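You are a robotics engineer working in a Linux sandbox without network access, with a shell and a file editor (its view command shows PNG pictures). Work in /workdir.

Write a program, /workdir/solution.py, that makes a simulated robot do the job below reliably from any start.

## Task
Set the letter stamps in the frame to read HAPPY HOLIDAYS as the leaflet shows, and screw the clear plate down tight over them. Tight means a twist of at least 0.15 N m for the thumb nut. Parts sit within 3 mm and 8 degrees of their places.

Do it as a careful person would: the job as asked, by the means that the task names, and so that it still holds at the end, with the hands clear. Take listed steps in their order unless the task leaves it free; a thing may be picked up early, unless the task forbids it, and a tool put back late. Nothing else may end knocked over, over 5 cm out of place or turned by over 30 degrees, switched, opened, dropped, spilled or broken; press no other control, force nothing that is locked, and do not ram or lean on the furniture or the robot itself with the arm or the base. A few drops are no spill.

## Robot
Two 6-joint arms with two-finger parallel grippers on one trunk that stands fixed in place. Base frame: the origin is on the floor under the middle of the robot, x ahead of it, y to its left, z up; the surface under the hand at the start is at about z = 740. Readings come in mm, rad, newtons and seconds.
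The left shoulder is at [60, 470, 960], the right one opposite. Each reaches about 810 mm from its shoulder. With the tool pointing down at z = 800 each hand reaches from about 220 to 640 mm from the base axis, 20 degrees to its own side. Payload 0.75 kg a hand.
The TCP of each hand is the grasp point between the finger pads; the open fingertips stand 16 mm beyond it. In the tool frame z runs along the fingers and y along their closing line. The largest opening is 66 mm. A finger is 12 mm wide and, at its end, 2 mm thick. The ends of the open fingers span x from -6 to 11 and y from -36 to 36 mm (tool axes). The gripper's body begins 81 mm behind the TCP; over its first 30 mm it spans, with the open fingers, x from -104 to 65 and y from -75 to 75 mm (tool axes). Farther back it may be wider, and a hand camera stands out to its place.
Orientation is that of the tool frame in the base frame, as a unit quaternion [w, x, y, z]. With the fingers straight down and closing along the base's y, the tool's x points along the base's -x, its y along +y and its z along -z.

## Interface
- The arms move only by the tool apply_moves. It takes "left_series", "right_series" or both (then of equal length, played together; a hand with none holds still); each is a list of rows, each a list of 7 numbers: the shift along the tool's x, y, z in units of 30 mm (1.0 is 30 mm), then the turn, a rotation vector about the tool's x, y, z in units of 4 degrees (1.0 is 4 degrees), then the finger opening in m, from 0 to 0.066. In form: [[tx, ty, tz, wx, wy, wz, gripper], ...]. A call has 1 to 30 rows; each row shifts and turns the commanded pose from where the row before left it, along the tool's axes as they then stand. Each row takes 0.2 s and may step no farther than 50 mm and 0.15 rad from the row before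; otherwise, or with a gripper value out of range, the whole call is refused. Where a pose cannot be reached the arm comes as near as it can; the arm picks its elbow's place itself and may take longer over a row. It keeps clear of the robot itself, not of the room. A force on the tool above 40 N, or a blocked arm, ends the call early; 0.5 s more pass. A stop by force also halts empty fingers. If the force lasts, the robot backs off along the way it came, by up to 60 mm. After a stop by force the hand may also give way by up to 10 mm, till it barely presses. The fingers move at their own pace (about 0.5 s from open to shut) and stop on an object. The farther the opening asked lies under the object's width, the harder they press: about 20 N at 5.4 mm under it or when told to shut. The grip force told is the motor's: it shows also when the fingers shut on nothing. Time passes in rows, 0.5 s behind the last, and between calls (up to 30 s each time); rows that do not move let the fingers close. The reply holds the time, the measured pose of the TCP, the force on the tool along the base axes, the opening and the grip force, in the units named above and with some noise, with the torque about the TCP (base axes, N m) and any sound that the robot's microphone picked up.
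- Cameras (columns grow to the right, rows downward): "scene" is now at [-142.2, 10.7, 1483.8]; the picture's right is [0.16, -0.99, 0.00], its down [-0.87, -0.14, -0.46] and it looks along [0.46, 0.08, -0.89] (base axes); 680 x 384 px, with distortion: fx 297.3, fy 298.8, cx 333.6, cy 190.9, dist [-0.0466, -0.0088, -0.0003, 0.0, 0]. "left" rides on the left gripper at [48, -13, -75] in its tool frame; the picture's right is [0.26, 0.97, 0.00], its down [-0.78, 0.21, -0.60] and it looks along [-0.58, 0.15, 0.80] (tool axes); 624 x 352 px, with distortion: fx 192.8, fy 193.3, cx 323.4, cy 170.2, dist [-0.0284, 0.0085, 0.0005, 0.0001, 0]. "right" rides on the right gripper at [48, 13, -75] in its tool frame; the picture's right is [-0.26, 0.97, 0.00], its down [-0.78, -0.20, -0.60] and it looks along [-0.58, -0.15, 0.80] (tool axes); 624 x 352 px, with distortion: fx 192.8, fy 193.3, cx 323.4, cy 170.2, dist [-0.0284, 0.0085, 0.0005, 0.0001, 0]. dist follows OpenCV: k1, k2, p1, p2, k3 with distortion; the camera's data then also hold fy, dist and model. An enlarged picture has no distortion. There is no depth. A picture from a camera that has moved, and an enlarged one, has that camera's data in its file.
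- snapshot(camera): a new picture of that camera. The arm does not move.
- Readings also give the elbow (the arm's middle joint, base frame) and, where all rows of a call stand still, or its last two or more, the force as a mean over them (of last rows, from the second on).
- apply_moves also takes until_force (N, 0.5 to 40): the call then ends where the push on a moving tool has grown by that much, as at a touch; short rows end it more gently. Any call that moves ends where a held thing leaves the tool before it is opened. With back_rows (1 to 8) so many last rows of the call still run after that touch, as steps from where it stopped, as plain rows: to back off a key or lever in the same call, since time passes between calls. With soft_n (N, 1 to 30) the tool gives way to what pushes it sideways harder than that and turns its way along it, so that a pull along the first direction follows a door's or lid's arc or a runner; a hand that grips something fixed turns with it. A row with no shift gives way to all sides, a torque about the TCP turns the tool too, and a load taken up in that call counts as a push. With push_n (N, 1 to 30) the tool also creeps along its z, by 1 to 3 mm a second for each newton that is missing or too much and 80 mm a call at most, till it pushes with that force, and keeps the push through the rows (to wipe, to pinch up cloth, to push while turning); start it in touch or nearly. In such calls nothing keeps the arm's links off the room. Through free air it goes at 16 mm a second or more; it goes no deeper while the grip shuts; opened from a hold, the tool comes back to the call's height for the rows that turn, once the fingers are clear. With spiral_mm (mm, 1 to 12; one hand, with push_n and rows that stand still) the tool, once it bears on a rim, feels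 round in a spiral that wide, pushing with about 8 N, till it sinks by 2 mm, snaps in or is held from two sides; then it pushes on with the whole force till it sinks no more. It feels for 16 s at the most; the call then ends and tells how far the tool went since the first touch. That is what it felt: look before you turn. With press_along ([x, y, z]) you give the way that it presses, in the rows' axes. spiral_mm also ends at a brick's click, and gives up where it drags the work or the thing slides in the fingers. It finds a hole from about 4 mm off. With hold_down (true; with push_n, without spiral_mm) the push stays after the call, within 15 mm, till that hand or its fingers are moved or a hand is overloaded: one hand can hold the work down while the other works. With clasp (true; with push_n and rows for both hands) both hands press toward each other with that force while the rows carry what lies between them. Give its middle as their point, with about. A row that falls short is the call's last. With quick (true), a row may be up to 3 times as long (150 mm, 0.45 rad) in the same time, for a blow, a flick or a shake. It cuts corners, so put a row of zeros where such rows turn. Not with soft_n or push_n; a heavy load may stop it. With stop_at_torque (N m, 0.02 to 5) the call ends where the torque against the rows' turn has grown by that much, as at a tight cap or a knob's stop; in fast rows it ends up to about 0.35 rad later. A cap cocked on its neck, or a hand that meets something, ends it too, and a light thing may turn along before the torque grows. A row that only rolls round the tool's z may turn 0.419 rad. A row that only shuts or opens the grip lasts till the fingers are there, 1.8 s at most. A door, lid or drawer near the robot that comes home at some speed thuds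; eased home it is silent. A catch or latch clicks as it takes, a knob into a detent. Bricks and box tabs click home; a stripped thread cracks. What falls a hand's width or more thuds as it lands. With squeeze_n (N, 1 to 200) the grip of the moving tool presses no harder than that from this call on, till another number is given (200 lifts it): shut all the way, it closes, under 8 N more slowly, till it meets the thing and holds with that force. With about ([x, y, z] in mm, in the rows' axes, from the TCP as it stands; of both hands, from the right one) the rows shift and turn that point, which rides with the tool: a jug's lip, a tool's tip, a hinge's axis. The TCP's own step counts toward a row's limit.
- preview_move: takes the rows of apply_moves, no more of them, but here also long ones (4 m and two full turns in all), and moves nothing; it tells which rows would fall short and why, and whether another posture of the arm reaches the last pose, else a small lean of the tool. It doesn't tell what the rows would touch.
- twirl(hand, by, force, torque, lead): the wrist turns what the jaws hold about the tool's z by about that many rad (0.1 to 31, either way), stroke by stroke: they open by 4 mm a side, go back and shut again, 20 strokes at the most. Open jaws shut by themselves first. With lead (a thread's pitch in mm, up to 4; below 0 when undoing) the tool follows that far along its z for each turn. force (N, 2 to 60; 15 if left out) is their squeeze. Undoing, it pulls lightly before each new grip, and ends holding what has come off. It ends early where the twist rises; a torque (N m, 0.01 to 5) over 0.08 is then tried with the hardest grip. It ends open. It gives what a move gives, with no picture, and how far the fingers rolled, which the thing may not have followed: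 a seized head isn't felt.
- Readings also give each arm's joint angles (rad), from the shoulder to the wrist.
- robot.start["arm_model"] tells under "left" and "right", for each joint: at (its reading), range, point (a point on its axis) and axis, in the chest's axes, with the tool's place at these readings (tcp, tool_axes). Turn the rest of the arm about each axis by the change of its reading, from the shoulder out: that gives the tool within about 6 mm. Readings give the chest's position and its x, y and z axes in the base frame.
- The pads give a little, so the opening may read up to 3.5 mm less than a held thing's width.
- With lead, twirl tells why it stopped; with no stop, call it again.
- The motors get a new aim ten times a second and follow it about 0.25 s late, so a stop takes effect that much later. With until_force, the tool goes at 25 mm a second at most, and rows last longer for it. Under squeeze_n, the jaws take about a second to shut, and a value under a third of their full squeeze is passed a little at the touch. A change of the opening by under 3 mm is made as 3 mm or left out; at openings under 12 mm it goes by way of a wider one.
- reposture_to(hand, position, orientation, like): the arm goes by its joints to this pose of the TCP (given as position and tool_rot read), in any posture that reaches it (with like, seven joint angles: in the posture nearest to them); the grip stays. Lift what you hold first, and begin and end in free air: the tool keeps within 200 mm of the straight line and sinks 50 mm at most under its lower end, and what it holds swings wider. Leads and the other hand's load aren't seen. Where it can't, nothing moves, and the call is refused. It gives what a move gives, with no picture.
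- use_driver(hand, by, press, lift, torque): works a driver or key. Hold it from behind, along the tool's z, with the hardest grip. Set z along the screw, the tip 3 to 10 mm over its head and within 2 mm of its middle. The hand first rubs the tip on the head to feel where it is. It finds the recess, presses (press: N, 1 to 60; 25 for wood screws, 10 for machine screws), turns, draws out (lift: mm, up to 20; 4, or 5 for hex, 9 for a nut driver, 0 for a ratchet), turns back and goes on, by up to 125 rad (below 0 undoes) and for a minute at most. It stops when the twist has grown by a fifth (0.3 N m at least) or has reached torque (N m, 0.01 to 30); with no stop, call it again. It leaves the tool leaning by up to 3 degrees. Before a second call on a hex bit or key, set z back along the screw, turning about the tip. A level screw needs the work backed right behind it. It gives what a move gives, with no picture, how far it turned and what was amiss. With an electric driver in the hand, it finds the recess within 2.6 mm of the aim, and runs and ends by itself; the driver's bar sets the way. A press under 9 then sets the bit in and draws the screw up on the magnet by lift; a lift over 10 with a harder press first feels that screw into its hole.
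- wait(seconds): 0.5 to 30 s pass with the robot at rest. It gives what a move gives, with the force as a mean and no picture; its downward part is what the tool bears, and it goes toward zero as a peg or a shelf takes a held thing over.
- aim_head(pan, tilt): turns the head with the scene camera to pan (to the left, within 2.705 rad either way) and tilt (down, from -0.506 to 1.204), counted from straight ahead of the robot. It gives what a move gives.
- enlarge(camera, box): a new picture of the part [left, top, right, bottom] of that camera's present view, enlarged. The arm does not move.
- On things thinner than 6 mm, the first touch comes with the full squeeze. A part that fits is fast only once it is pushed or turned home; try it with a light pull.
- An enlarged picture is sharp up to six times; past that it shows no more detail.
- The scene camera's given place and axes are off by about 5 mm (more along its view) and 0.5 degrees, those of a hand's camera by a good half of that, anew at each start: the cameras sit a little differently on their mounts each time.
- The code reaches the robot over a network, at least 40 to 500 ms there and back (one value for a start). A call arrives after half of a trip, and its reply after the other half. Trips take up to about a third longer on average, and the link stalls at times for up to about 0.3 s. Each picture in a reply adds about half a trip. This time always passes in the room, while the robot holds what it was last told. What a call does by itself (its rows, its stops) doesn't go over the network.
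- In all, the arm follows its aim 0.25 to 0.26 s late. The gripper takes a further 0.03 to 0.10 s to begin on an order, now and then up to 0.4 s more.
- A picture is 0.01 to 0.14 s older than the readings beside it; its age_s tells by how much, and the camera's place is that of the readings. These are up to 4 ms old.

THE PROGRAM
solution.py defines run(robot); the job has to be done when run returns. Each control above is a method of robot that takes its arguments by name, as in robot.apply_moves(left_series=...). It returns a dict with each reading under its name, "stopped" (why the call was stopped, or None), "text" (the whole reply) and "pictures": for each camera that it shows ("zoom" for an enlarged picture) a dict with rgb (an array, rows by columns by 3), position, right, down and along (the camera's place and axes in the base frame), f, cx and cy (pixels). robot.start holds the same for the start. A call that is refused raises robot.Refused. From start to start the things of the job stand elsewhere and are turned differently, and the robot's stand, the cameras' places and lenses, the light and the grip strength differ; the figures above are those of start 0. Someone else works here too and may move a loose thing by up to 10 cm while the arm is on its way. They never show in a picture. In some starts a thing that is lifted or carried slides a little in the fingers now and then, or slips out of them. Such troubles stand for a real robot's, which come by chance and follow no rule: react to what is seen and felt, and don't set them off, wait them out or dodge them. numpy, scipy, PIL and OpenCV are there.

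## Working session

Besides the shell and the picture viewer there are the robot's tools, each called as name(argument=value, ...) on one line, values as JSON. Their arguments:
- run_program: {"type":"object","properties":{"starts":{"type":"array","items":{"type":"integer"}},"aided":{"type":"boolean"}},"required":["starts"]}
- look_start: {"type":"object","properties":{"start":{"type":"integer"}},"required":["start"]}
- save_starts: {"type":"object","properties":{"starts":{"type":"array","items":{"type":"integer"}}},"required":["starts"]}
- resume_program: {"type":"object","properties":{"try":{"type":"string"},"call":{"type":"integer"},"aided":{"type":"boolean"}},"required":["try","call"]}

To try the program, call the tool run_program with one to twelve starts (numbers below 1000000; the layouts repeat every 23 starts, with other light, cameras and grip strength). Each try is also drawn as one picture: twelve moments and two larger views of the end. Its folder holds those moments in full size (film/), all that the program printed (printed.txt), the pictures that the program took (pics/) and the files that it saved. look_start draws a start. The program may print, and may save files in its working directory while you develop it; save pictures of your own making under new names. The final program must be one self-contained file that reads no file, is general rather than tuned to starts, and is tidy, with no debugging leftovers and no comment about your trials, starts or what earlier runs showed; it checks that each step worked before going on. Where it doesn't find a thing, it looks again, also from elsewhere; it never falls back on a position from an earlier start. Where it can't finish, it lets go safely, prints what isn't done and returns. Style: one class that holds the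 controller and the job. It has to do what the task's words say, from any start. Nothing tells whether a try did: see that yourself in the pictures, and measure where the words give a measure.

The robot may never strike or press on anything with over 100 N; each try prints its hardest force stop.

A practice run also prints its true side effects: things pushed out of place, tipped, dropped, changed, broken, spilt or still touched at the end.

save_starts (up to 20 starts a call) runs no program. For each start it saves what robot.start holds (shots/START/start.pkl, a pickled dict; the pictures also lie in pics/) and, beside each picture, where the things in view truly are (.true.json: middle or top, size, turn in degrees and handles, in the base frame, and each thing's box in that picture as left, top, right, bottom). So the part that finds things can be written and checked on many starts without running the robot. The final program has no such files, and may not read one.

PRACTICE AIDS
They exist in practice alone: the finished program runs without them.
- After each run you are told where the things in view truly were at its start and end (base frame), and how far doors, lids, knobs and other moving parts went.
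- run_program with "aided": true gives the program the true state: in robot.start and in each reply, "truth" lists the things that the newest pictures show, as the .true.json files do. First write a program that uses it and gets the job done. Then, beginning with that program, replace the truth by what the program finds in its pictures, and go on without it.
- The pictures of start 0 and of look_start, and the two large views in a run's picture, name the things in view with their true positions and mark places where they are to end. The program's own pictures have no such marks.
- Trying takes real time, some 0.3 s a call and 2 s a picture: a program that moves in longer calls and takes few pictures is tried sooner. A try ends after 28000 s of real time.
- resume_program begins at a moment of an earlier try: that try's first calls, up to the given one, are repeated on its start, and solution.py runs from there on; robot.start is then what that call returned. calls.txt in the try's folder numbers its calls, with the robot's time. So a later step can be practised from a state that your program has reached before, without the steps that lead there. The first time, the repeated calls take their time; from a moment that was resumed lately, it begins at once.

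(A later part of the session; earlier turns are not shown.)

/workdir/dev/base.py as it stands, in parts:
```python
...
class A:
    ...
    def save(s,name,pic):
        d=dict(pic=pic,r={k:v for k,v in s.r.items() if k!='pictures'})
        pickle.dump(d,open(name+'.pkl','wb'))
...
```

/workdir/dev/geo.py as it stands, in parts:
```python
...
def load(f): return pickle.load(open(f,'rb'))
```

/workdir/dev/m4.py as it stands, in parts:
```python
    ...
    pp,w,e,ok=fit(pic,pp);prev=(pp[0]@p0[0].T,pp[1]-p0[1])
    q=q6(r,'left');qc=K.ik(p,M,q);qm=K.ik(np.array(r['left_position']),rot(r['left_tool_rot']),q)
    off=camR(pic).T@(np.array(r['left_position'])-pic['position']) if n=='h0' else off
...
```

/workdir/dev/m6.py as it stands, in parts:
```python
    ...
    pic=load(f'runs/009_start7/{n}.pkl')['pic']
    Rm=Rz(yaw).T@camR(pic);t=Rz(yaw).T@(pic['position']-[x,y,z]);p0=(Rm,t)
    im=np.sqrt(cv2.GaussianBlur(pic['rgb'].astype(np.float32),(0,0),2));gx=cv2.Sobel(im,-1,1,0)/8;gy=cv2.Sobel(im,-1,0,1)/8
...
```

```bash
cd /workdir; cat > dev/core.py <<'E'
import numpy as np, pickle
from types import SimpleNamespace as Bag
from scipy.spatial.transform import Rotation
np.set_printoptions(precision=2,suppress=True,linewidth=200)
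def shift(x=0.0, y=0.0, z=0.0):
    x, y, z = np.broadcast_arrays(x, y, z)
    T = np.tile(np.eye(4), x.shape + (1, 1))
    T[..., 0, 3], T[..., 1, 3], T[..., 2, 3] = x, y, z
    return T
def turn(axis, angle):
    i, j = {"x": (1, 2), "y": (2, 0), "z": (0, 1)}[axis]
    T = np.tile(np.eye(4), np.shape(angle) + (1, 1))
    T[..., i, i] = T[..., j, j] = np.cos(angle)
    T[..., j, i] = np.sin(angle)
    T[..., i, j] = -np.sin(angle)
    return T
inv = np.linalg.inv
def rotvec(T): return Rotation.from_matrix(T[..., :3, :3]).as_rotvec()
def screw(v):
    T = shift(*v[:3]); T[:3, :3] = Rotation.from_rotvec(v[3:]).as_matrix(); return T
L=(305.85,300.,199.8)
FL=turn('y',np.pi/2)
def fk(S,q):
    q=np.moveaxis(np.asarray(q,float),-1,0)
    return S@turn('z',q[0])@turn('y',q[1])@shift(L[0])@turn('y',q[2])@shift(L[1])@turn('x',q[3])@turn('y',q[4])@turn('x',q[5])@shift(L[2])@FL
def ik(S,T):
    T=inv(S)@T@FL.T
    w=T[...,:3,3]-L[2]*T[...,:3,0]
    d=np.linalg.norm(w,axis=-1)
    a0=np.arctan2(w[...,1],w[...,0])
    a2=np.arccos(np.clip((d*d-L[0]**2-L[1]**2)/(2*L[0]*L[1]),-1,1))
    a1=-np.arcsin(w[...,2]/d)-np.arctan2(L[1]*np.sin(a2),L[0]+L[1]*np.cos(a2))
    M=turn('y',-a1-a2)@turn('z',-a0)@T
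    return np.stack([a0,a1,a2,np.arctan2(M[...,1,0],-M[...,2,0]),np.arccos(np.clip(M[...,0,0],-1,1)),np.arctan2(M[...,0,1],M[...,0,2])],-1)
def read(r,h):
    T=shift(*r[h+'_position']);T[:3,:3]=Rotation.from_quat(np.roll(r[h+'_tool_rot'],-1)).as_matrix();return T
def down(p,yaw,lean=0): return shift(*p)@turn('z',np.radians(yaw))@turn('y',np.pi-np.radians(lean))
SH={'left':shift(60,470,960),'right':shift(60,-470,960)}
E
cat > solution.py <<'E'
import sys; sys.path.insert(0,'/workdir/dev')
from core import *
def run(robot):
    rng=np.random.default_rng(int(abs(robot.start['left_position'][0]*10)))
    st=Bag(r=robot.start); cmd={h:read(st.r,h) for h in SH}; log=[]
    def go(h,q,slow=1,hold=0):
        q0=ik(SH[h],cmd[h])
        for n in range(slow,200):
            P=fk(SH[h],q0+(q-q0)*np.linspace(0,1,n+1)[:,None]);D=inv(P[:-1])@P[1:]
            if np.linalg.norm(D[:,:3,3],axis=1).max()<45 and np.linalg.norm(rotvec(D),axis=1).max()<.145: break
        rows=np.c_[D[:,:3,3]/30,np.degrees(rotvec(D))/4,np.full(n,.066)].tolist()+[[0,0,0,0,0,0,.066]]*hold
        for i in range(0,len(rows),30):
            st.r=robot.apply_moves(**{h+'_series':rows[i:i+30]})
            if st.r['stopped']: print('STOP',st.r['stopped'])
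        cmd[h]=P[-1]
        log.append(dict(h=h,qc=q.copy(),q=ik(SH[h],read(st.r,h)),n=n,r={k:v for k,v in st.r.items() if k!='pictures'}))
    park={h:ik(SH[h],down([150,700*s,1030],45*s)) for h,s in(('left',1),('right',-1))}
    fr=[t for t in robot.start['truth'] if 'frame' in t['name']][0]; C=np.array([*fr['centre'][:2],757])
    for h in SH: go(h,park[h])
    for h,s in(('left',1),('right',-1)):
        k=0
        while k<20:
            p=np.array([rng.uniform(230,640),s*rng.uniform(-60,430),rng.uniform(870,900)])
            T=shift(*p)@turn('z',rng.uniform(-3.14,3.14))@turn('y',np.pi-np.radians(rng.uniform(-20,35)))
            q=ik(SH[h],T)
            cam=(T@[48,-13*s,-75,1])[:3];al=T[:3,:3]@[-.577,.152*s,.803];v=(C-cam)/np.linalg.norm(C-cam)
            if q[2]<.45 or q[1]>-.25 or abs(q[5])>2.9 or q[4]<.3 or q[4]>2.1 or abs(q[3])>1.5 or v@al<.85 or np.linalg.norm(C-cam)>420: continue
            path=fk(SH[h],np.linspace(ik(SH[h],cmd[h]),q,12))
            if path[:,2,3].min()<860 or (path@[-104,0,-81,1])[:,2].min()<860 or (path@[65,0,-81,1])[:,2].min()<860 or (path[:,0,3]>660).any(): continue
            k+=1;go(h,q)
            pic=robot.snapshot(camera=h)['pictures'][h]
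            c=np.array([pic['right'],pic['down'],pic['along']])@(C-pic['position']);u=pic['f']*c[:2]/c[2]+[pic['cx'],pic['cy']]
            w=min(312,193*165/np.linalg.norm(c)*1.5);hh=w*352/624;u=np.clip(u,[w,hh],[624-w,352-hh])
            log[-1]['pic']=robot.enlarge(camera=h,box=[int(x) for x in(u[0]-w,u[1]-hh,u[0]+w,u[1]+hh)])['pictures']['zoom']
            sg=rng.choice([-1,1],6);amp=np.array([.015,.05,.04,.03,.03,.03])
            q2=q+sg*amp*[1,.6,.8,1,1,1];go(h,q2,2)
            if k%4==0: go(h,q2,1,8)
            q3=q2-sg*amp*1.3;go(h,q3,2)
            q4=q3-sg*.002;go(h,q4)
        go(h,park[h])
    pickle.dump(dict(log=log,frame=fr,start={k:v for k,v in robot.start.items() if k!='pictures'}),open('log.pkl','wb'))
    print(robot.preview_move(left_series=[[0,0,0,0,0,0,.066]])['text'])
    T=down([300,400,1000],10);qq=np.roll(Rotation.from_matrix(T[:3,:3]).as_quat(),1).tolist()
    r=robot.reposture_to(hand='left',position=[300,400,1000],orientation=qq,like=st.r['left_joint angles']);print(r['text'][:300],st.r['time_s'])
    r=robot.apply_moves(left_series=[[0,0,0,0,0,0,.066]]);print(r['left_position'])
    r=robot.apply_moves(left_series=[[0,0,0,0,0,0,.066]]);print(r['left_position'])
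E
```

```text
(no output)
```

run_program(starts=[4,7,9], aided=true)

```text
start 4: the simulator could not run this start; take another

start 7: the simulator could not run this start; take another

start 9: the simulator could not run this start; take another
```

```bash
cd /workdir; ls -lt runs | head; for d in $(ls -dt runs/* | head -3); do echo $d; ls $d | head; tail -3 $d/printed.txt 2>/dev/null; tail -2 $d/calls.txt 2>/dev/null; done; head -5 solution.py; ls dev; free -m | head -2; df -h . | tail -1
```

```text
total 88
drwxr-xr-x 4 agent agent 4096 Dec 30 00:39 010_start7
drwxr-xr-x 4 agent agent 4096 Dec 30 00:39 010_start4
drwxr-xr-x 4 agent agent 4096 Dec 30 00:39 010_start9
drwxr-xr-x 4 agent agent 4096 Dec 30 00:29 009_start7
drwxr-xr-x 4 agent agent 4096 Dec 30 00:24 008_start9
drwxr-xr-x 4 agent agent 4096 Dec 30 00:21 007_start9
drwxr-xr-x 4 agent agent 4096 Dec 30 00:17 006_start9
drwxr-xr-x 4 agent agent 4096 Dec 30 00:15 005_start9
drwxr-xr-x 4 agent agent 4096 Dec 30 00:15 005_start0
runs/010_start7
pics
printed.txt
solution.py
runs/010_start4
pics
printed.txt
solution.py
runs/010_start9
pics
printed.txt
solution.py
import sys; sys.path.insert(0,'/workdir/dev')
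from core import *
def run(robot):
    rng=np.random.default_rng(int(abs(robot.start['left_position'][0]*10)))
    st=Bag(r=robot.start); cmd={h:read(st.r,h) for h in SH}; log=[]
__pycache__
base.py
core.py
edge.py
faces.pkl
geo.py
kin.py
m1.py
m2.py
m3.py
m4.py
m5.py
m6.py
poses9.pkl
               total        used        free      shared  buff/cache   available
Mem:            3984         212        3868          13          52        3772
/dev/vda        252G  1.7G   80G   3% /
```

```bash
cd /workdir; for s in 4 7 9; do ls -l --time-style=full-iso runs/010_start$s/pics | tail -3; wc -c runs/010_start$s/printed.txt; done; ps aux | grep -c python
cat > /tmp/t.py <<'E'
import sys; sys.path.insert(0,'/workdir/dev')
from core import *
rng=np.random.default_rng(0)
C=np.array([540,20,757.])
for h,s in(('left',1),('right',-1)):
    q0=ik(SH[h],down([150,700*s,1030],45*s));print(q0,fk(SH[h],q0)[:3,3])
    a=b=0
    for i in range(4000):
        p=np.array([rng.uniform(230,640),s*rng.uniform(-60,430),rng.uniform(870,900)])
        T=shift(*p)@turn('z',rng.uniform(-3.14,3.14))@turn('y',np.pi-np.radians(rng.uniform(-20,35)))
        q=ik(SH[h],T)
        cam=(T@[48,-13*s,-75,1])[:3];al=T[:3,:3]@[-.577,.152*s,.803];v=(C-cam)/np.linalg.norm(C-cam)
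        if q[2]<.45 or q[1]>-.25 or abs(q[5])>2.9 or q[4]<.3 or q[4]>2.1 or abs(q[3])>1.5 or v@al<.85 or np.linalg.norm(C-cam)>420: continue
        a+=1
        path=fk(SH[h],np.linspace(q0,q,12))
        if path[:,2,3].min()<860 or (path@[-104,0,-81,1])[:,2].min()<860 or (path@[65,0,-81,1])[:,2].min()<860 or (path[:,0,3]>660).any(): continue
        b+=1
    print(h,a,b)
E
timeout 100 python3 /tmp/t.py
```

```text
-rw-r--r-- 1 agent agent 314175 1970-01-01 00:00:00.000000000 +0000 005_left.png
-rw-r--r-- 1 agent agent    197 1970-01-01 00:00:00.000000000 +0000 007_zoom.json
-rw-r--r-- 1 agent agent 304569 1970-01-01 00:00:00.000000000 +0000 007_zoom.png
0 runs/010_start4/printed.txt
-rw-r--r-- 1 agent agent 281090 1970-01-01 00:00:00.000000000 +0000 049_left.png
-rw-r--r-- 1 agent agent    194 1970-01-01 00:00:00.000000000 +0000 050_zoom.json
-rw-r--r-- 1 agent agent 283894 1970-01-01 00:00:00.000000000 +0000 050_zoom.png
0 runs/010_start7/printed.txt
-rw-r--r-- 1 agent agent 239316 1970-01-01 00:00:00.000000000 +0000 057_left.png
-rw-r--r-- 1 agent agent    198 1970-01-01 00:00:00.000000000 +0000 058_zoom.json
-rw-r--r-- 1 agent agent 232413 1970-01-01 00:00:00.000000000 +0000 058_zoom.png
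0 runs/010_start9/printed.txt
2
[ 1.2  -1.74  1.85 -0.    1.46  0.41] [ 150.  700. 1030.]
left 475 475
[-1.2  -1.74  1.85  0.    1.46 -0.41] [ 150. -700. 1030.]
right 415 415
```

```bash
cd /workdir
cat > /tmp/mock.py <<'E'
import sys,pickle,json,glob,faulthandler; sys.path.insert(0,'/workdir/dev');sys.path.insert(0,'/workdir')
from core import *
class Mock:
    def __init__(s,n):
        s.start=pickle.load(open(f'/workdir/shots/{n}/start.pkl','rb'));s.start['truth']=json.load(open(glob.glob(f'/workdir/shots/{n}/pics/*scene.true.json')[0]))['things']
        s.T={h:read(s.start,h) for h in SH};s.n=0
    def apply_moves(s,**k):
        for h in SH:
            for r in k.get(h+'_series',[]): s.T[h]=s.T[h]@screw(np.r_[np.array(r[:3])*30,np.radians(r[3:6])*4])
        r=dict(s.start)
        for h in SH: r[h+'_position']=s.T[h][:3,3];r[h+'_tool_rot']=np.roll(Rotation.from_matrix(s.T[h][:3,:3]).as_quat(),1)
        print('z',round(s.T['left'][2,3]),end=' ');sys.stdout.flush();return r
    def snapshot(s,camera): return s.start
    def enlarge(s,camera,box): return {'pictures':{'zoom':{}}}
    def preview_move(s,**k): return s.start
    def reposture_to(s,**k): return s.start
faulthandler.dump_traceback_later(15,exit=True)
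import solution;solution.run(Mock(4))
E
cd /tmp; timeout 60 python3 /tmp/mock.py 2>&1 | tail -c 600
```

```text
z 1030 z 1030 z 874 z 905 z 846 z 844 Timeout (0:00:15)!
Thread 0x00007f07576bf780 (most recent call first):
  File "/workdir/solution.py", line 25 in run
  File "/tmp/mock.py", line 18 in <module>
```

```bash
cd /workdir; python3 - <<'E'
s=open('solution.py').read()
s=s.replace("def run(robot):\n","import faulthandler\ndef run(robot):\n    faulthandler.dump_traceback_later(900,exit=True)\n")
s=s.replace("        while k<20:\n","        for _ in range(3000):\n            if k>=20: break\n")
s=s.replace("rng.uniform(870,900)","rng.uniform(885,910)")
s=s.replace("if path[:,2,3].min()<860 or (path@[-104,0,-81,1])[:,2].min()<860 or (path@[65,0,-81,1])[:,2].min()<860 or (path[:,0,3]>660).any(): continue","if path[:,2,3].min()<min(870,path[0,2,3]-1) or (path[:,0,3]>670).any(): continue")
open('solution.py','w').write(s)
E
cd /tmp; sed -i 's/^faulthandler.dump.*$//; s/print(.z.,round.*flush();/s.n+=1;/' mock.py; timeout 60 python3 /tmp/mock.py 2>&1 | tail -c 300; python3 -c "
import pickle;d=pickle.load(open('/tmp/log.pkl','rb'));print(len(d['log']))"
```

```text
8.9]
left_tool_rot: [-0.004, 0.001, 1.0, 0.003]
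left_wrist_force: [-0.4, -0.7, -0.5]
left_wrist_torque: [0.01, 0.04, 0.0]
left_finger_gap: 65.9
left_gripper_force: 0.0
left_joint angles: [0.56, 0.204, 0.0, 1.443, 0.0, 1.504, 0.559]
left_elbow: [161.1, 406 0.0
[ 150.  700. 1030.]
[ 150.  700. 1030.]
174
```

run_program(starts=[4,7,9], aided=true)

```text
start 4: the program ran to its end; ended at 259 s after 258 calls; force stops 0; side effects: none; picture: runs/011_start4/film.png
truly, at the start (base frame, mm): stamp frame middle [537.0, 25.0, 764.0], turned -86.0 degrees; red letter stamp middle [380.0, 118.0, 755.0], turned -76.0 degrees; red letter stamp middle [600.0, 304.0, 764.0], turned -90.0 degrees; blue letter stamp middle [600.0, 256.0, 764.0], turned -90.0 degrees; green letter stamp middle [554.0, 423.0, 755.0], turned -62.0 degrees; green letter stamp middle [642.0, 430.0, 755.0], turned -7.0 degrees; yellow letter stamp middle [550.0, 304.0, 764.0], turned -90.0 degrees; purple letter stamp middle [550.0, 256.0, 764.0], turned -90.0 degrees; orange letter stamp middle [430.0, 79.0, 755.0], turned 99.0 degrees; pink letter stamp middle [350.0, 209.0, 755.0], turned 157.0 degrees; pink letter stamp middle [500.0, 304.0, 764.0], turned -90.0 degrees; teal letter stamp middle [500.0, 256.0, 764.0], turned -90.0 degrees; brown letter stamp middle [616.0, -71.0, 755.0], turned 86.0 degrees; brown letter stamp middle [453.0, 10.0, 755.0], turned 108.0 degrees; clear keeper plate middle [580.0, -240.0, 774.0], turned -90.0 degrees; thumb nut middle [400.0, -351.0, 747.0], turned 77.0 degrees
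truly, at the end (base frame, mm): stamp frame middle [537.0, 25.0, 764.0], turned -86.0 degrees; red letter stamp middle [380.0, 118.0, 755.0], turned -76.0 degrees; red letter stamp middle [600.0, 304.0, 764.0], turned -90.0 degrees; blue letter stamp middle [600.0, 256.0, 764.0], turned -90.0 degrees; green letter stamp middle [554.0, 423.0, 755.0], turned -62.0 degrees; green letter stamp middle [642.0, 430.0, 755.0], turned -7.0 degrees; yellow letter stamp middle [550.0, 304.0, 764.0], turned -90.0 degrees; purple letter stamp middle [550.0, 256.0, 764.0], turned -90.0 degrees; orange letter stamp middle [430.0, 79.0, 755.0], turned 99.0 degrees; pink letter stamp middle [350.0, 209.0, 755.0], turned 157.0 degrees; pink letter stamp middle [500.0, 304.0, 764.0], turned -90.0 degrees; teal letter stamp middle [500.0, 256.0, 764.0], turned -90.0 degrees; brown letter stamp middle [616.0, -71.0, 755.0], turned 86.0 degrees; brown letter stamp middle [453.0, 10.0, 755.0], turned 108.0 degrees; clear keeper plate middle [580.0, -240.0, 774.0], turned -90.0 degrees; thumb nut middle [400.0, -351.0, 747.0], turned 77.0 degrees
every row is in reach
time_s: 257.7
left_position: [299.7, 400.5, 998.8]
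left_tool_rot: [-0.005, -0.089, 0.996, 0.0]
left_wrist_force: [1.9, -0.1, 3.9]
left_wrist_torque: [-0.01, 0.2, -0.03]
left_finger_gap: 65.9
left_gripper_force: 0.2
left_joint angles: [0.281, -0.332, 0.0, 2.121, 0.003, 1.365, 0.457]
left_elbow: [20.0 255.1
[299.5, 400.3, 998.6]
[299.4, 400.3, 998.4]

start 7: the program ran to its end; ended at 285 s after 258 calls; force stops 0; side effects: none; picture: runs/011_start7/film.png
truly, at the start (base frame, mm): stamp frame middle [539.0, 75.0, 764.0], turned -90.0 degrees; red letter stamp middle [423.0, 269.0, 755.0], turned -24.0 degrees; red letter stamp middle [600.0, 354.0, 764.0], turned -90.0 degrees; blue letter stamp middle [600.0, 306.0, 764.0], turned -90.0 degrees; green letter stamp middle [409.0, 510.0, 755.0], turned 21.0 degrees; green letter stamp middle [388.0, 369.0, 755.0], turned -39.0 degrees; yellow letter stamp middle [550.0, 354.0, 764.0], turned -90.0 degrees; purple letter stamp middle [550.0, 306.0, 764.0], turned -90.0 degrees; orange letter stamp middle [412.0, -29.0, 755.0], turned -47.0 degrees; pink letter stamp middle [617.0, 73.0, 755.0], turned -135.0 degrees; pink letter stamp middle [500.0, 354.0, 764.0], turned -90.0 degrees; teal letter stamp middle [500.0, 306.0, 764.0], turned -90.0 degrees; brown letter stamp middle [497.0, 468.0, 755.0], turned -93.0 degrees; brown letter stamp middle [382.0, -297.0, 755.0], turned -104.0 degrees; clear keeper plate middle [563.0, -192.0, 774.0], turned -98.0 degrees; thumb nut middle [391.0, -178.0, 747.0], turned -162.0 degrees
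truly, at the end (base frame, mm): stamp frame middle [539.0, 75.0, 764.0], turned -90.0 degrees; red letter stamp middle [423.0, 269.0, 755.0], turned -24.0 degrees; red letter stamp middle [600.0, 354.0, 764.0], turned -90.0 degrees; blue letter stamp middle [600.0, 306.0, 764.0], turned -90.0 degrees; green letter stamp middle [409.0, 510.0, 755.0], turned 21.0 degrees; green letter stamp middle [388.0, 369.0, 755.0], turned -39.0 degrees; yellow letter stamp middle [550.0, 354.0, 764.0], turned -90.0 degrees; purple letter stamp middle [550.0, 306.0, 764.0], turned -90.0 degrees; orange letter stamp middle [412.0, -29.0, 755.0], turned -47.0 degrees; pink letter stamp middle [617.0, 73.0, 755.0], turned -135.0 degrees; pink letter stamp middle [500.0, 354.0, 764.0], turned -90.0 degrees; teal letter stamp middle [500.0, 306.0, 764.0], turned -90.0 degrees; brown letter stamp middle [497.0, 468.0, 755.0], turned -93.0 degrees; brown letter stamp middle [382.0, -297.0, 755.0], turned -104.0 degrees; clear keeper plate middle [563.0, -192.0, 774.0], turned -98.0 degrees; thumb nut middle [391.0, -178.0, 747.0], turned -162.0 degrees
every row is in reach
time_s: 282.9
left_position: [299.8, 401.3, 1000.7]
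left_tool_rot: [-0.003, -0.087, 0.996, 0.001]
left_wrist_force: [1.3, 0.6, 3.2]
left_wrist_torque: [0.11, 0.23, -0.02]
left_finger_gap: 66.0
left_gripper_force: 0.0
left_joint angles: [0.278, -0.335, 0.0, 2.117, 0.002, 1.368, 0.45]
left_elbow: [19. 280.1
[299.6, 401.0, 1000.4]
[299.1, 400.5, 999.5]

start 9: the program ran to its end; ended at 330 s after 258 calls; force stops 0; side effects: none; picture: runs/011_start9/film.png
truly, at the start (base frame, mm): stamp frame middle [494.0, 119.0, 764.0], turned -109.0 degrees; red letter stamp middle [460.0, 565.0, 755.0], turned -85.0 degrees; red letter stamp middle [600.0, 404.0, 764.0], turned -90.0 degrees; blue letter stamp middle [600.0, 356.0, 764.0], turned -90.0 degrees; green letter stamp middle [617.0, 127.0, 755.0], turned -71.0 degrees; green letter stamp middle [358.0, 519.0, 755.0], turned 20.0 degrees; yellow letter stamp middle [550.0, 404.0, 764.0], turned -90.0 degrees; purple letter stamp middle [550.0, 356.0, 764.0], turned -90.0 degrees; orange letter stamp middle [685.0, 390.0, 755.0], turned -12.0 degrees; pink letter stamp middle [382.0, 367.0, 755.0], turned -173.0 degrees; pink letter stamp middle [500.0, 404.0, 764.0], turned -90.0 degrees; teal letter stamp middle [500.0, 356.0, 764.0], turned -90.0 degrees; brown letter stamp middle [606.0, 230.0, 755.0], turned 24.0 degrees; brown letter stamp middle [583.0, -321.0, 755.0], turned 64.0 degrees; clear keeper plate middle [576.0, -137.0, 774.0], turned -88.0 degrees; thumb nut middle [670.0, -157.0, 747.0], turned -163.0 degrees
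truly, at the end (base frame, mm): stamp frame middle [494.0, 119.0, 764.0], turned -109.0 degrees; red letter stamp middle [460.0, 565.0, 755.0], turned -85.0 degrees; red letter stamp middle [600.0, 404.0, 764.0], turned -90.0 degrees; blue letter stamp middle [600.0, 356.0, 764.0], turned -90.0 degrees; green letter stamp middle [617.0, 127.0, 755.0], turned -71.0 degrees; green letter stamp middle [358.0, 519.0, 755.0], turned 20.0 degrees; yellow letter stamp middle [550.0, 404.0, 764.0], turned -90.0 degrees; purple letter stamp middle [550.0, 356.0, 764.0], turned -90.0 degrees; orange letter stamp middle [685.0, 390.0, 755.0], turned -12.0 degrees; pink letter stamp middle [382.0, 367.0, 755.0], turned -173.0 degrees; pink letter stamp middle [500.0, 404.0, 764.0], turned -90.0 degrees; teal letter stamp middle [500.0, 356.0, 764.0], turned -90.0 degrees; brown letter stamp middle [606.0, 230.0, 755.0], turned 24.0 degrees; brown letter stamp middle [583.0, -321.0, 755.0], turned 64.0 degrees; clear keeper plate middle [576.0, -137.0, 774.0], turned -88.0 degrees; thumb nut middle [670.0, -157.0, 747.0], turned -163.0 degrees
every row is in reach
time_s: 327.8
left_position: [300.1, 401.7, 1000.2]
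left_tool_rot: [-0.002, -0.089, 0.996, 0.0]
left_wrist_force: [-0.1, 0.0, 3.0]
left_wrist_torque: [0.06, 0.13, -0.04]
left_finger_gap: 66.0
left_gripper_force: 0.0
left_joint angles: [0.278, -0.337, 0.0, 2.119, 0.002, 1.363, 0.454]
left_elbow: [18. 324.9
[299.7, 400.4, 1000.0]
[299.6, 400.4, 999.8]
```

```bash
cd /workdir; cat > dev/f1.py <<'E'
import sys; sys.path.insert(0,'dev')
from core import *
import cv2
np.set_printoptions(precision=1,suppress=True,linewidth=200)
W=330;H=260
img=np.full((H*3,W*6,3),255,np.uint8)
def lever(q,h):
    S=SH[h];out=[]
    # gravity levers of a point mass in the hand about each joint
    p=lambda q:(fk(S,q)@[0,0,-110,1])[2]
    return np.array([(p(q+np.eye(6)[j]*1e-4)-p(q))/1e-4 for j in range(6)])
for row,s in enumerate((4,7,9)):
    L_=pickle.load(open(f'runs/011_start{s}/log.pkl','rb'))['log']
    for a,b in zip(L_,L_[1:]):
        if a['h']!=b['h']: continue
        dq=b['q']-a['q'];d=(b['qc']-b['q'])*1000;lv=lever(b['q'],b['h'])
        for j in range(6):
            if abs(dq[j])<.004: continue
            x=[b['q'][0]*150,(-lv[1]-400)*.6,(-lv[2]-300),lv[3]*2,lv[4]*2,b['q'][5]*50][j]
            col=((255,0,0) if b['h']=='left' else (0,0,255))
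            cv2.circle(img,(int(W*j+W/2+x),int(H*row+H/2-d[j]*2.5)),3,col,-1 if b['n']<=4 else 1)
    for j in range(6):
        for v in range(-40,41,10): cv2.line(img,(W*j,int(H*row+H/2-v*2.5)),(W*j+W-10,int(H*row+H/2-v*2.5)),(200,200,200) if v else (0,0,0),1)
    # creep
    cr=[(b['q']-a['q'])*1000 for a,b in zip(L_,L_[1:]) if a['h']==b['h'] and np.allclose(a['qc'],b['qc'])]
    print(s,'creep',np.abs(cr).mean(0),np.abs(cr).max(0))
    sm=[(b['q']-a['q'])/(b['qc']-a['qc']) for a,b in zip(L_,L_[1:]) if a['h']==b['h'] and np.allclose(abs(a['qc']-b['qc']),.002)]
    print(' 2mrad step gain',np.mean(sm,0),np.std(sm,0))
cv2.imwrite('view/a.png',img)
E
timeout 200 python3 dev/f1.py
```

```text
4 creep [0.8 1.3 2.7 1.5 1.9 1.6] [2.3 2.8 5.7 4.7 4.5 4.5]
 2mrad step gain [1.2 1.7 2.  1.  2.  1.3] [0.6 1.2 2.  1.1 2.2 1.5]
7 creep [1.2 1.3 2.2 2.1 3.2 1.8] [3.3 2.9 6.3 5.5 5.4 5.2]
 2mrad step gain [1.3 1.3 2.  1.4 2.  1.8] [0.9 1.1 1.7 1.7 1.8 1.9]
9 creep [1.1 1.5 3.9 1.5 2.5 1.4] [3.5 3.6 8.9 6.4 7.4 3.3]
 2mrad step gain [1.1 1.5 2.1 1.2 1.7 1.3] [0.7 1.  1.8 1.4 1.6 1.7]
```

View /workdir/view/a.png

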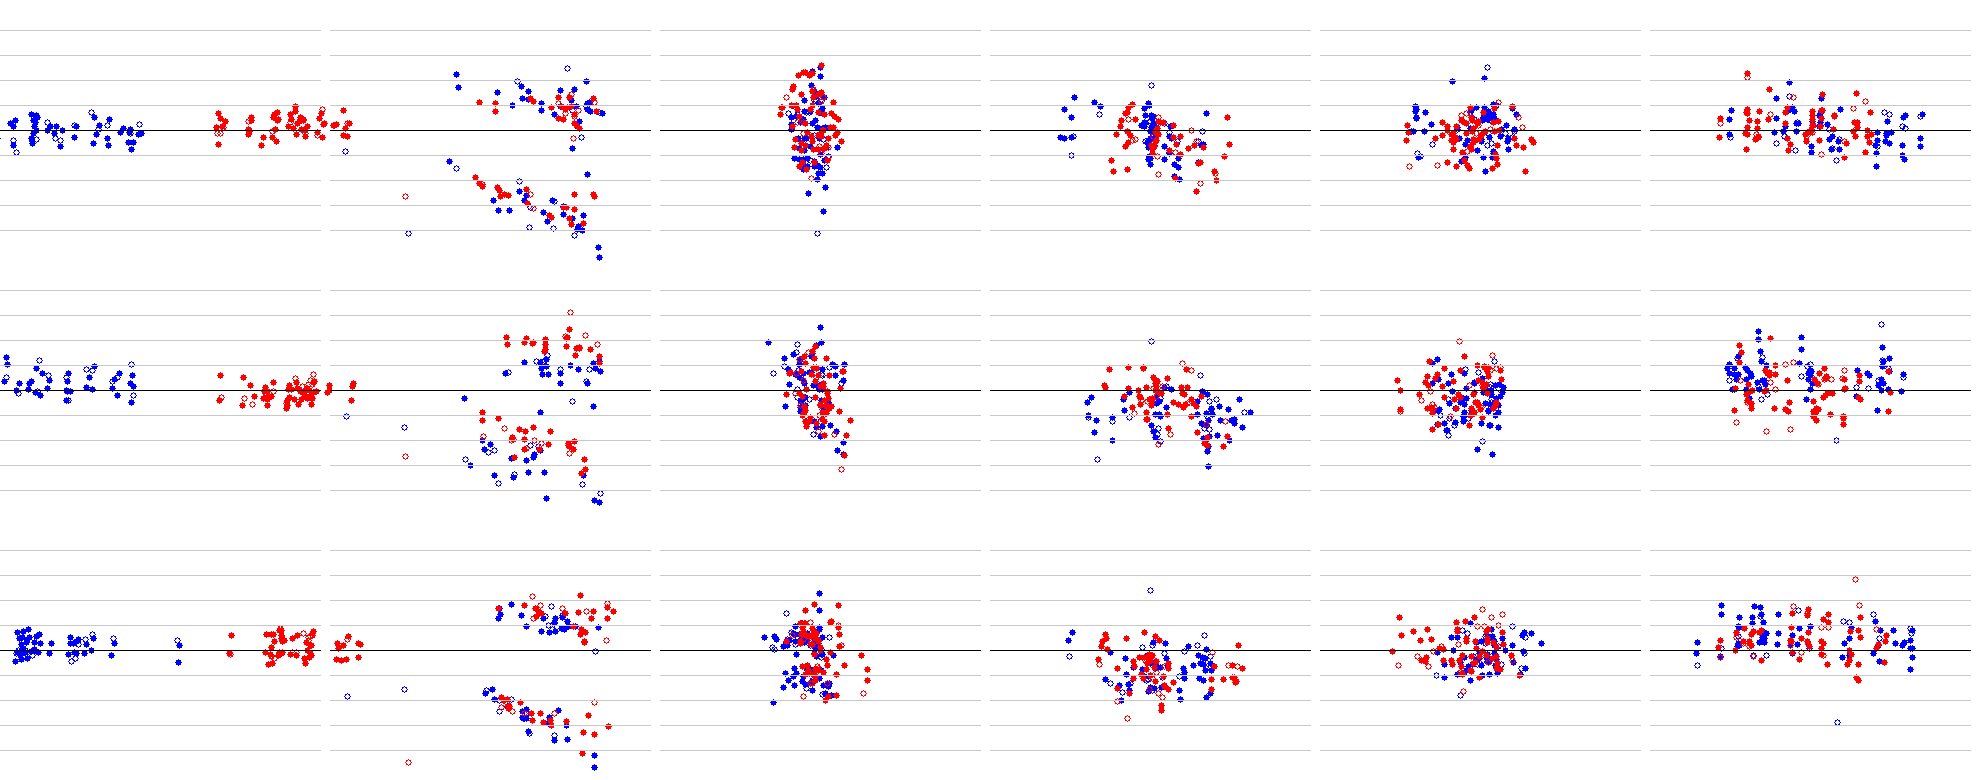

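```bash
cd /workdir; cat > solution.py <<'E'
import sys; sys.path.insert(0,'/workdir/dev')
from core import *
import faulthandler
def run(robot):
    faulthandler.dump_traceback_later(600,exit=True)
    np.set_printoptions(precision=1,suppress=True,linewidth=200)
    st=Bag(r=robot.start); cmd={h:read(st.r,h) for h in SH}; out=open('o.txt','w')
    def show(h,tag): print(tag,st.r['time_s'],(ik(SH[h],cmd[h])-ik(SH[h],read(st.r,h)))*1000,read(st.r,h)[:3,3],file=out,flush=True)
    def go(h,q,slow=1):
        q0=ik(SH[h],cmd[h])
        for n in range(slow,200):
            P=fk(SH[h],q0+(q-q0)*np.linspace(0,1,n+1)[:,None]);D=inv(P[:-1])@P[1:]
            if np.linalg.norm(D[:,:3,3],axis=1).max()<45 and np.linalg.norm(rotvec(D),axis=1).max()<.145: break
        rows=np.c_[D[:,:3,3]/30,np.degrees(rotvec(D))/4,np.full(n,.066)].tolist()
        st.r=robot.apply_moves(**{h+'_series':rows});cmd[h]=P[-1]
    h='left'
    T=down([360,40,880],-90,10);q=ik(SH[h],T)
    go(h,q);show(h,'go')
    for sg,n in((1,6),(-1,6),(1,1),(-1,1)):
        go(h,q+sg*np.array([.02,.04,.04,.04,.04,.04]),n);show(h,'step%d n%d'%(sg,n))
        for w in(.5,.5,1,2,4,8,16)[:7 if n>1 else 3]:
            st.r=robot.wait(seconds=w);show(h,' wait')
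    st.r=robot.reposture_to(hand=h,position=T[:3,3].tolist(),orientation=np.roll(Rotation.from_matrix(T[:3,:3]).as_quat(),1).tolist(),like=st.r['left_joint angles']);cmd[h]=T;show(h,'rep')
    go(h,q);show(h,'zero')
    for sg,n in((1,6),(-1,6)):
        go(h,q+sg*np.array([.02,.04,.04,.04,.04,.04]),n);show(h,'step%d n%d'%(sg,n))
    for i in range(14):
        go(h,ik(SH[h],cmd[h])+.004);show(h,'rev')
E
```

```text
(no output)
```

run_program(starts=[4])

```text
start 4: the program ran to its end; ended at 106 s after 43 calls; force stops 0; side effects: none; picture: runs/012_start4/film.png
truly, at the start (base frame, mm): stamp frame middle [537.0, 25.0, 764.0], turned -86.0 degrees; red letter stamp middle [380.0, 118.0, 755.0], turned -76.0 degrees; red letter stamp middle [600.0, 304.0, 764.0], turned -90.0 degrees; blue letter stamp middle [600.0, 256.0, 764.0], turned -90.0 degrees; green letter stamp middle [554.0, 423.0, 755.0], turned -62.0 degrees; green letter stamp middle [642.0, 430.0, 755.0], turned -7.0 degrees; yellow letter stamp middle [550.0, 304.0, 764.0], turned -90.0 degrees; purple letter stamp middle [550.0, 256.0, 764.0], turned -90.0 degrees; orange letter stamp middle [430.0, 79.0, 755.0], turned 99.0 degrees; pink letter stamp middle [350.0, 209.0, 755.0], turned 157.0 degrees; pink letter stamp middle [500.0, 304.0, 764.0], turned -90.0 degrees; teal letter stamp middle [500.0, 256.0, 764.0], turned -90.0 degrees; brown letter stamp middle [616.0, -71.0, 755.0], turned 86.0 degrees; brown letter stamp middle [453.0, 10.0, 755.0], turned 108.0 degrees; clear keeper plate middle [580.0, -240.0, 774.0], turned -90.0 degrees; thumb nut middle [400.0, -351.0, 747.0], turned 77.0 degrees
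truly, at the end (base frame, mm): stamp frame middle [537.0, 25.0, 764.0], turned -86.0 degrees; red letter stamp middle [380.0, 118.0, 755.0], turned -76.0 degrees; red letter stamp middle [600.0, 304.0, 764.0], turned -90.0 degrees; blue letter stamp middle [600.0, 256.0, 764.0], turned -90.0 degrees; green letter stamp middle [554.0, 423.0, 755.0], turned -62.0 degrees; green letter stamp middle [642.0, 430.0, 755.0], turned -7.0 degrees; yellow letter stamp middle [550.0, 304.0, 764.0], turned -90.0 degrees; purple letter stamp middle [550.0, 256.0, 764.0], turned -90.0 degrees; orange letter stamp middle [430.0, 79.0, 755.0], turned 99.0 degrees; pink letter stamp middle [350.0, 209.0, 755.0], turned 157.0 degrees; pink letter stamp middle [500.0, 304.0, 764.0], turned -90.0 degrees; teal letter stamp middle [500.0, 256.0, 764.0], turned -90.0 degrees; brown letter stamp middle [616.0, -71.0, 755.0], turned 86.0 degrees; brown letter stamp middle [453.0, 10.0, 755.0], turned 108.0 degrees; clear keeper plate middle [580.0, -240.0, 774.0], turned -90.0 degrees; thumb nut middle [400.0, -351.0, 747.0], turned 77.0 degrees
```

```bash
cd /workdir; cat $(ls -dt runs/* | head -1)/o.txt
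```

```text
go 3.0 [-23.1  18.5 -23.6 -11.8   5.9  47.8] [368.7  51.9 882.3]
step1 n6 4.8 [ 0.4 10.8  7.8 -5.2  2.7  8.2] [361.8  66.7 854.1]
 wait 5.9 [ 0.5 11.3  2.6 -4.9  5.4  7.9] [361.1  67.5 852.9]
 wait 7.0 [ 0.9  9.2  5.5 -6.8  0.5  9.3] [361.   67.8 852.6]
 wait 8.6 [-0.4  9.9  3.1 -4.5  2.3  6.9] [361.   68.2 852.3]
 wait 11.1 [ 0.3  9.   1.9 -6.5  2.3  8.4] [360.7  68.6 851.5]
 wait 15.7 [-0.2  7.5  1.  -6.3  2.7  7.8] [360.6  69.  850.5]
 wait 24.3 [-1.2  6.  -0.2 -6.   3.3  6.5] [360.7  69.6 849.4]
 wait 40.9 [-1.7  2.3  0.6 -5.6  2.2  5.8] [360.6  70.  847.8]
step-1 n6 42.7 [-20.5 -75.  -18.7 -39.  -23.2  -2.8] [364.3  34.8 868.6]
 wait 43.8 [-19.9 -74.6 -16.  -35.3 -23.6  -0.8] [364.   33.6 869.7]
 wait 44.9 [-20.2 -74.  -15.3 -35.6 -23.1  -0.9] [364.4  33.4 870.3]
 wait 46.5 [-20.7 -73.2 -14.5 -33.6 -22.4  -2.1] [364.6  33.  871. ]
 wait 49.0 [-21.1 -72.3 -12.  -34.  -23.7  -0.7] [365.2  32.7 872.2]
 wait 53.6 [-20.8 -70.5 -11.3 -34.9 -22.2   1.4] [365.6  32.2 873.4]
 wait 62.2 [-21.6 -67.9 -10.5 -33.2 -21.5   0.1] [366.1  31.8 875.1]
 wait 78.8 [-22.1 -64.7  -9.9 -33.9 -21.2   1.6] [366.7  31.6 877. ]
step1 n1 80.0 [ 1.5 14.1 10.5 -3.3 -3.   8.9] [361.1  66.1 856.5]
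 wait 81.1 [ 0.4 13.3  7.5 -4.8 -5.5  7. ] [360.8  67.8 855.2]
 wait 82.2 [ 0.2 13.7  5.3 -4.8 -3.7  6.7] [360.7  68.1 854.8]
 wait 83.8 [ 0.4 12.6  5.4 -4.6 -4.7  8.2] [360.4  68.2 854.3]
step-1 n1 85.0 [-21.2 -67.2 -18.6 -37.4 -23.4 -12.3] [364.8  34.3 872.8]
 wait 86.0 [-20.8 -68.8 -13.4 -38.  -26.9  -8.3] [365.1  33.6 873.5]
 wait 87.1 [-20.5 -67.  -15.5 -38.5 -22.5  -8.1] [365.3  33.3 873.9]
 wait 88.7 [-20.8 -66.6 -13.6 -36.6 -24.5  -6.2] [365.3  33.  874.7]
rep 89.6 [ -4.7 -25.7  -1.1   4.6   3.6   3.1] [360.3  42.4 866.4]
zero 90.4 [ -3.4 -25.8  -1.   -2.    1.1   4.5] [360.3  43.1 866.2]
step1 n6 92.2 [ 1.  -0.9 -5.6  4.2  4.3  3.9] [357.   69.6 844.6]
step-1 n6 94.1 [-17.2 -80.  -27.7 -26.3 -14.2 -10.5] [360.4  33.6 863.7]
rev 94.9 [-12.4 -75.8 -22.7 -25.   -9.6  -4.5] [360.7  33.3 864.1]
rev 95.7 [ -9.6 -71.2 -19.6 -18.6  -5.2  -2.8] [360.8  33.5 864.2]
rev 96.6 [ -6.5 -65.9 -18.3 -11.8   0.4  -2.4] [360.6  33.8 864.1]
rev 97.5 [ -2.7 -61.2 -13.6  -9.5  -1.5  -1.7] [360.3  34.7 864.5]
rev 98.3 [  0.5 -56.4 -10.5 -11.3  -2.4  -1.5] [360.7  36.5 864.4]
rev 99.1 [ -1.4 -49.4  -9.1  -0.2   3.3  -2.2] [362.2  37.6 865.4]
rev 99.9 [  0.3 -45.8  -2.2   0.3  -3.8   0.5] [362.7  39.7 865.7]
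rev 100.7 [  0.8 -39.3  -3.7  -1.8   2.1   3.2] [364.4  42.3 865.3]
rev 101.5 [  2.5 -36.5   0.4  -1.4   0.7   6.6] [365.1  44.3 864.5]
rev 102.3 [  2.7 -32.2  -2.5  -0.1   4.    0.6] [365.7  47.5 862.5]
rev 103.1 [ -1.2 -28.    1.1   3.   -0.7  -1.1] [367.9  51.4 862.3]
rev 103.9 [  0.  -23.3   0.3   4.   -3.4  -1.3] [367.7  54.7 861.1]
rev 104.7 [  1.2 -19.2   3.5   4.   -1.3   1.6] [369.   56.5 860.8]
rev 105.5 [  3.  -14.4   2.3  -0.2   2.4   6.6] [370.   59.4 859.5]
```

```bash
cd /workdir; cat > dev/f2.py <<'E'
import sys; sys.path.insert(0,'dev')
from core import *
np.set_printoptions(precision=2,suppress=True,linewidth=200)
for s in (4,9):
  L_=pickle.load(open(f'runs/011_start{s}/log.pkl','rb'))['log']
  for h,sg in(('left',[-1,1,1,-1,1,-1]),('right',[1]*6)):
    R_=[a for a in L_ if a['h']==h]
    Q=np.array([np.array(a['r'][h+'_joint angles'])[[0,1,3,4,5,6]]*sg for a in R_]);Qi=np.array([a['q'] for a in R_])
    off=np.mean(Qi-Q,0);print(s,h,'off',off.round(4).tolist(),'sd',np.std(Qi-Q,0)*1000)
    off=np.array([0,-1.375,-.1958,0,0,0])
    T=fk(SH[h],Q+off);e=T[:,:3,3]-[a['r'][h+'_position'] for a in R_];print('  pos',e.mean(0),e.std(0), np.diff(e,axis=0).std(0)/1.41)
E
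timeout 200 python3 dev/f2.py
```

```text
4 left off [0.0001, -1.375, -0.1958, -0.0002, -0.0005, -0.0007] sd [0.81 0.91 1.55 1.46 1.58 1.55]
  pos [-0.07  0.06 -0.04] [0.28 0.29 0.38] [0.28 0.32 0.39]
4 right off [-0.0, -1.3751, -0.1958, 0.0001, -0.0004, 0.0007] sd [0.73 0.84 1.36 1.6  1.57 1.72]
  pos [-0.07 -0.06 -0.06] [0.3  0.31 0.33] [0.3  0.33 0.35]
9 left off [0.0, -1.375, -0.1959, -0.0, -0.0002, -0.0009] sd [0.67 0.89 1.35 1.23 1.48 1.21]
  pos [-0.06  0.06 -0.05] [0.29 0.27 0.35] [0.31 0.26 0.35]
9 right off [0.0, -1.3752, -0.1953, 0.0001, -0.0007, 0.0009] sd [0.65 0.8  1.38 1.64 1.46 1.79]
  pos [-0.   -0.07  0.01] [0.32 0.27 0.35] [0.28 0.26 0.38]
```

```bash
cd /workdir; cat tools/pm.py; python3 - <<'E'
import pickle,cv2,numpy as np
L=lambda f:(255*(pickle.load(open(f,'rb'))['pic']['rgb'][...,::-1]/255.)**.7).astype(np.uint8)
fs=['009_start7/H1','009_start7/N0','009_start7/N1','007_start9/a4','009_start7/K0','009_start7/K1','009_start7/K2','009_start7/K3','009_start7/K4']
ims=[cv2.resize(L(f'runs/{f}.pkl'),(624,350)) for f in fs]
cv2.imwrite('view/a.png',np.vstack([np.hstack(ims[i:i+3]) for i in (0,3,6)]))
d=pickle.load(open('dev/faces.pkl','rb'));print({k:v.shape for k,v in d.items()})
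E
```

```text
import sys,cv2,numpy as np,pickle
# pm.py out cols scale dir names...
a=sys.argv; cols=int(a[2]); sc=float(a[3]); ims=[]
for n in a[5:]:
    i=pickle.load(open(f'{a[4]}/{n}.pkl','rb'))['pic']['rgb'][...,::-1]
    i=cv2.resize(np.ascontiguousarray(i),None,fx=sc,fy=sc,interpolation=cv2.INTER_CUBIC if sc>1 else cv2.INTER_AREA)
    cv2.putText(i,n,(3,12),0,0.45,(0,255,255),1); ims.append(i)
h=max(i.shape[0] for i in ims); w=max(i.shape[1] for i in ims)
M=np.zeros(((len(ims)+cols-1)//cols*h,cols*w,3),np.uint8)
for k,i in enumerate(ims): M[k//cols*h:k//cols*h+i.shape[0],k%cols*w:k%cols*w+i.shape[1]]=i
cv2.imwrite(a[1],M)
{'H1': (320, 320, 3), 'H2': (320, 320, 3), 'A1': (320, 320, 3), 'P': (320, 320, 3), 'S': (320, 320, 3), 'I': (320, 320, 3), 'L': (320, 320, 3), 'D': (320, 320, 3), 'Y': (320, 320, 3), 'O': (320, 320, 3), 'Y2': (320, 320, 3)}
```

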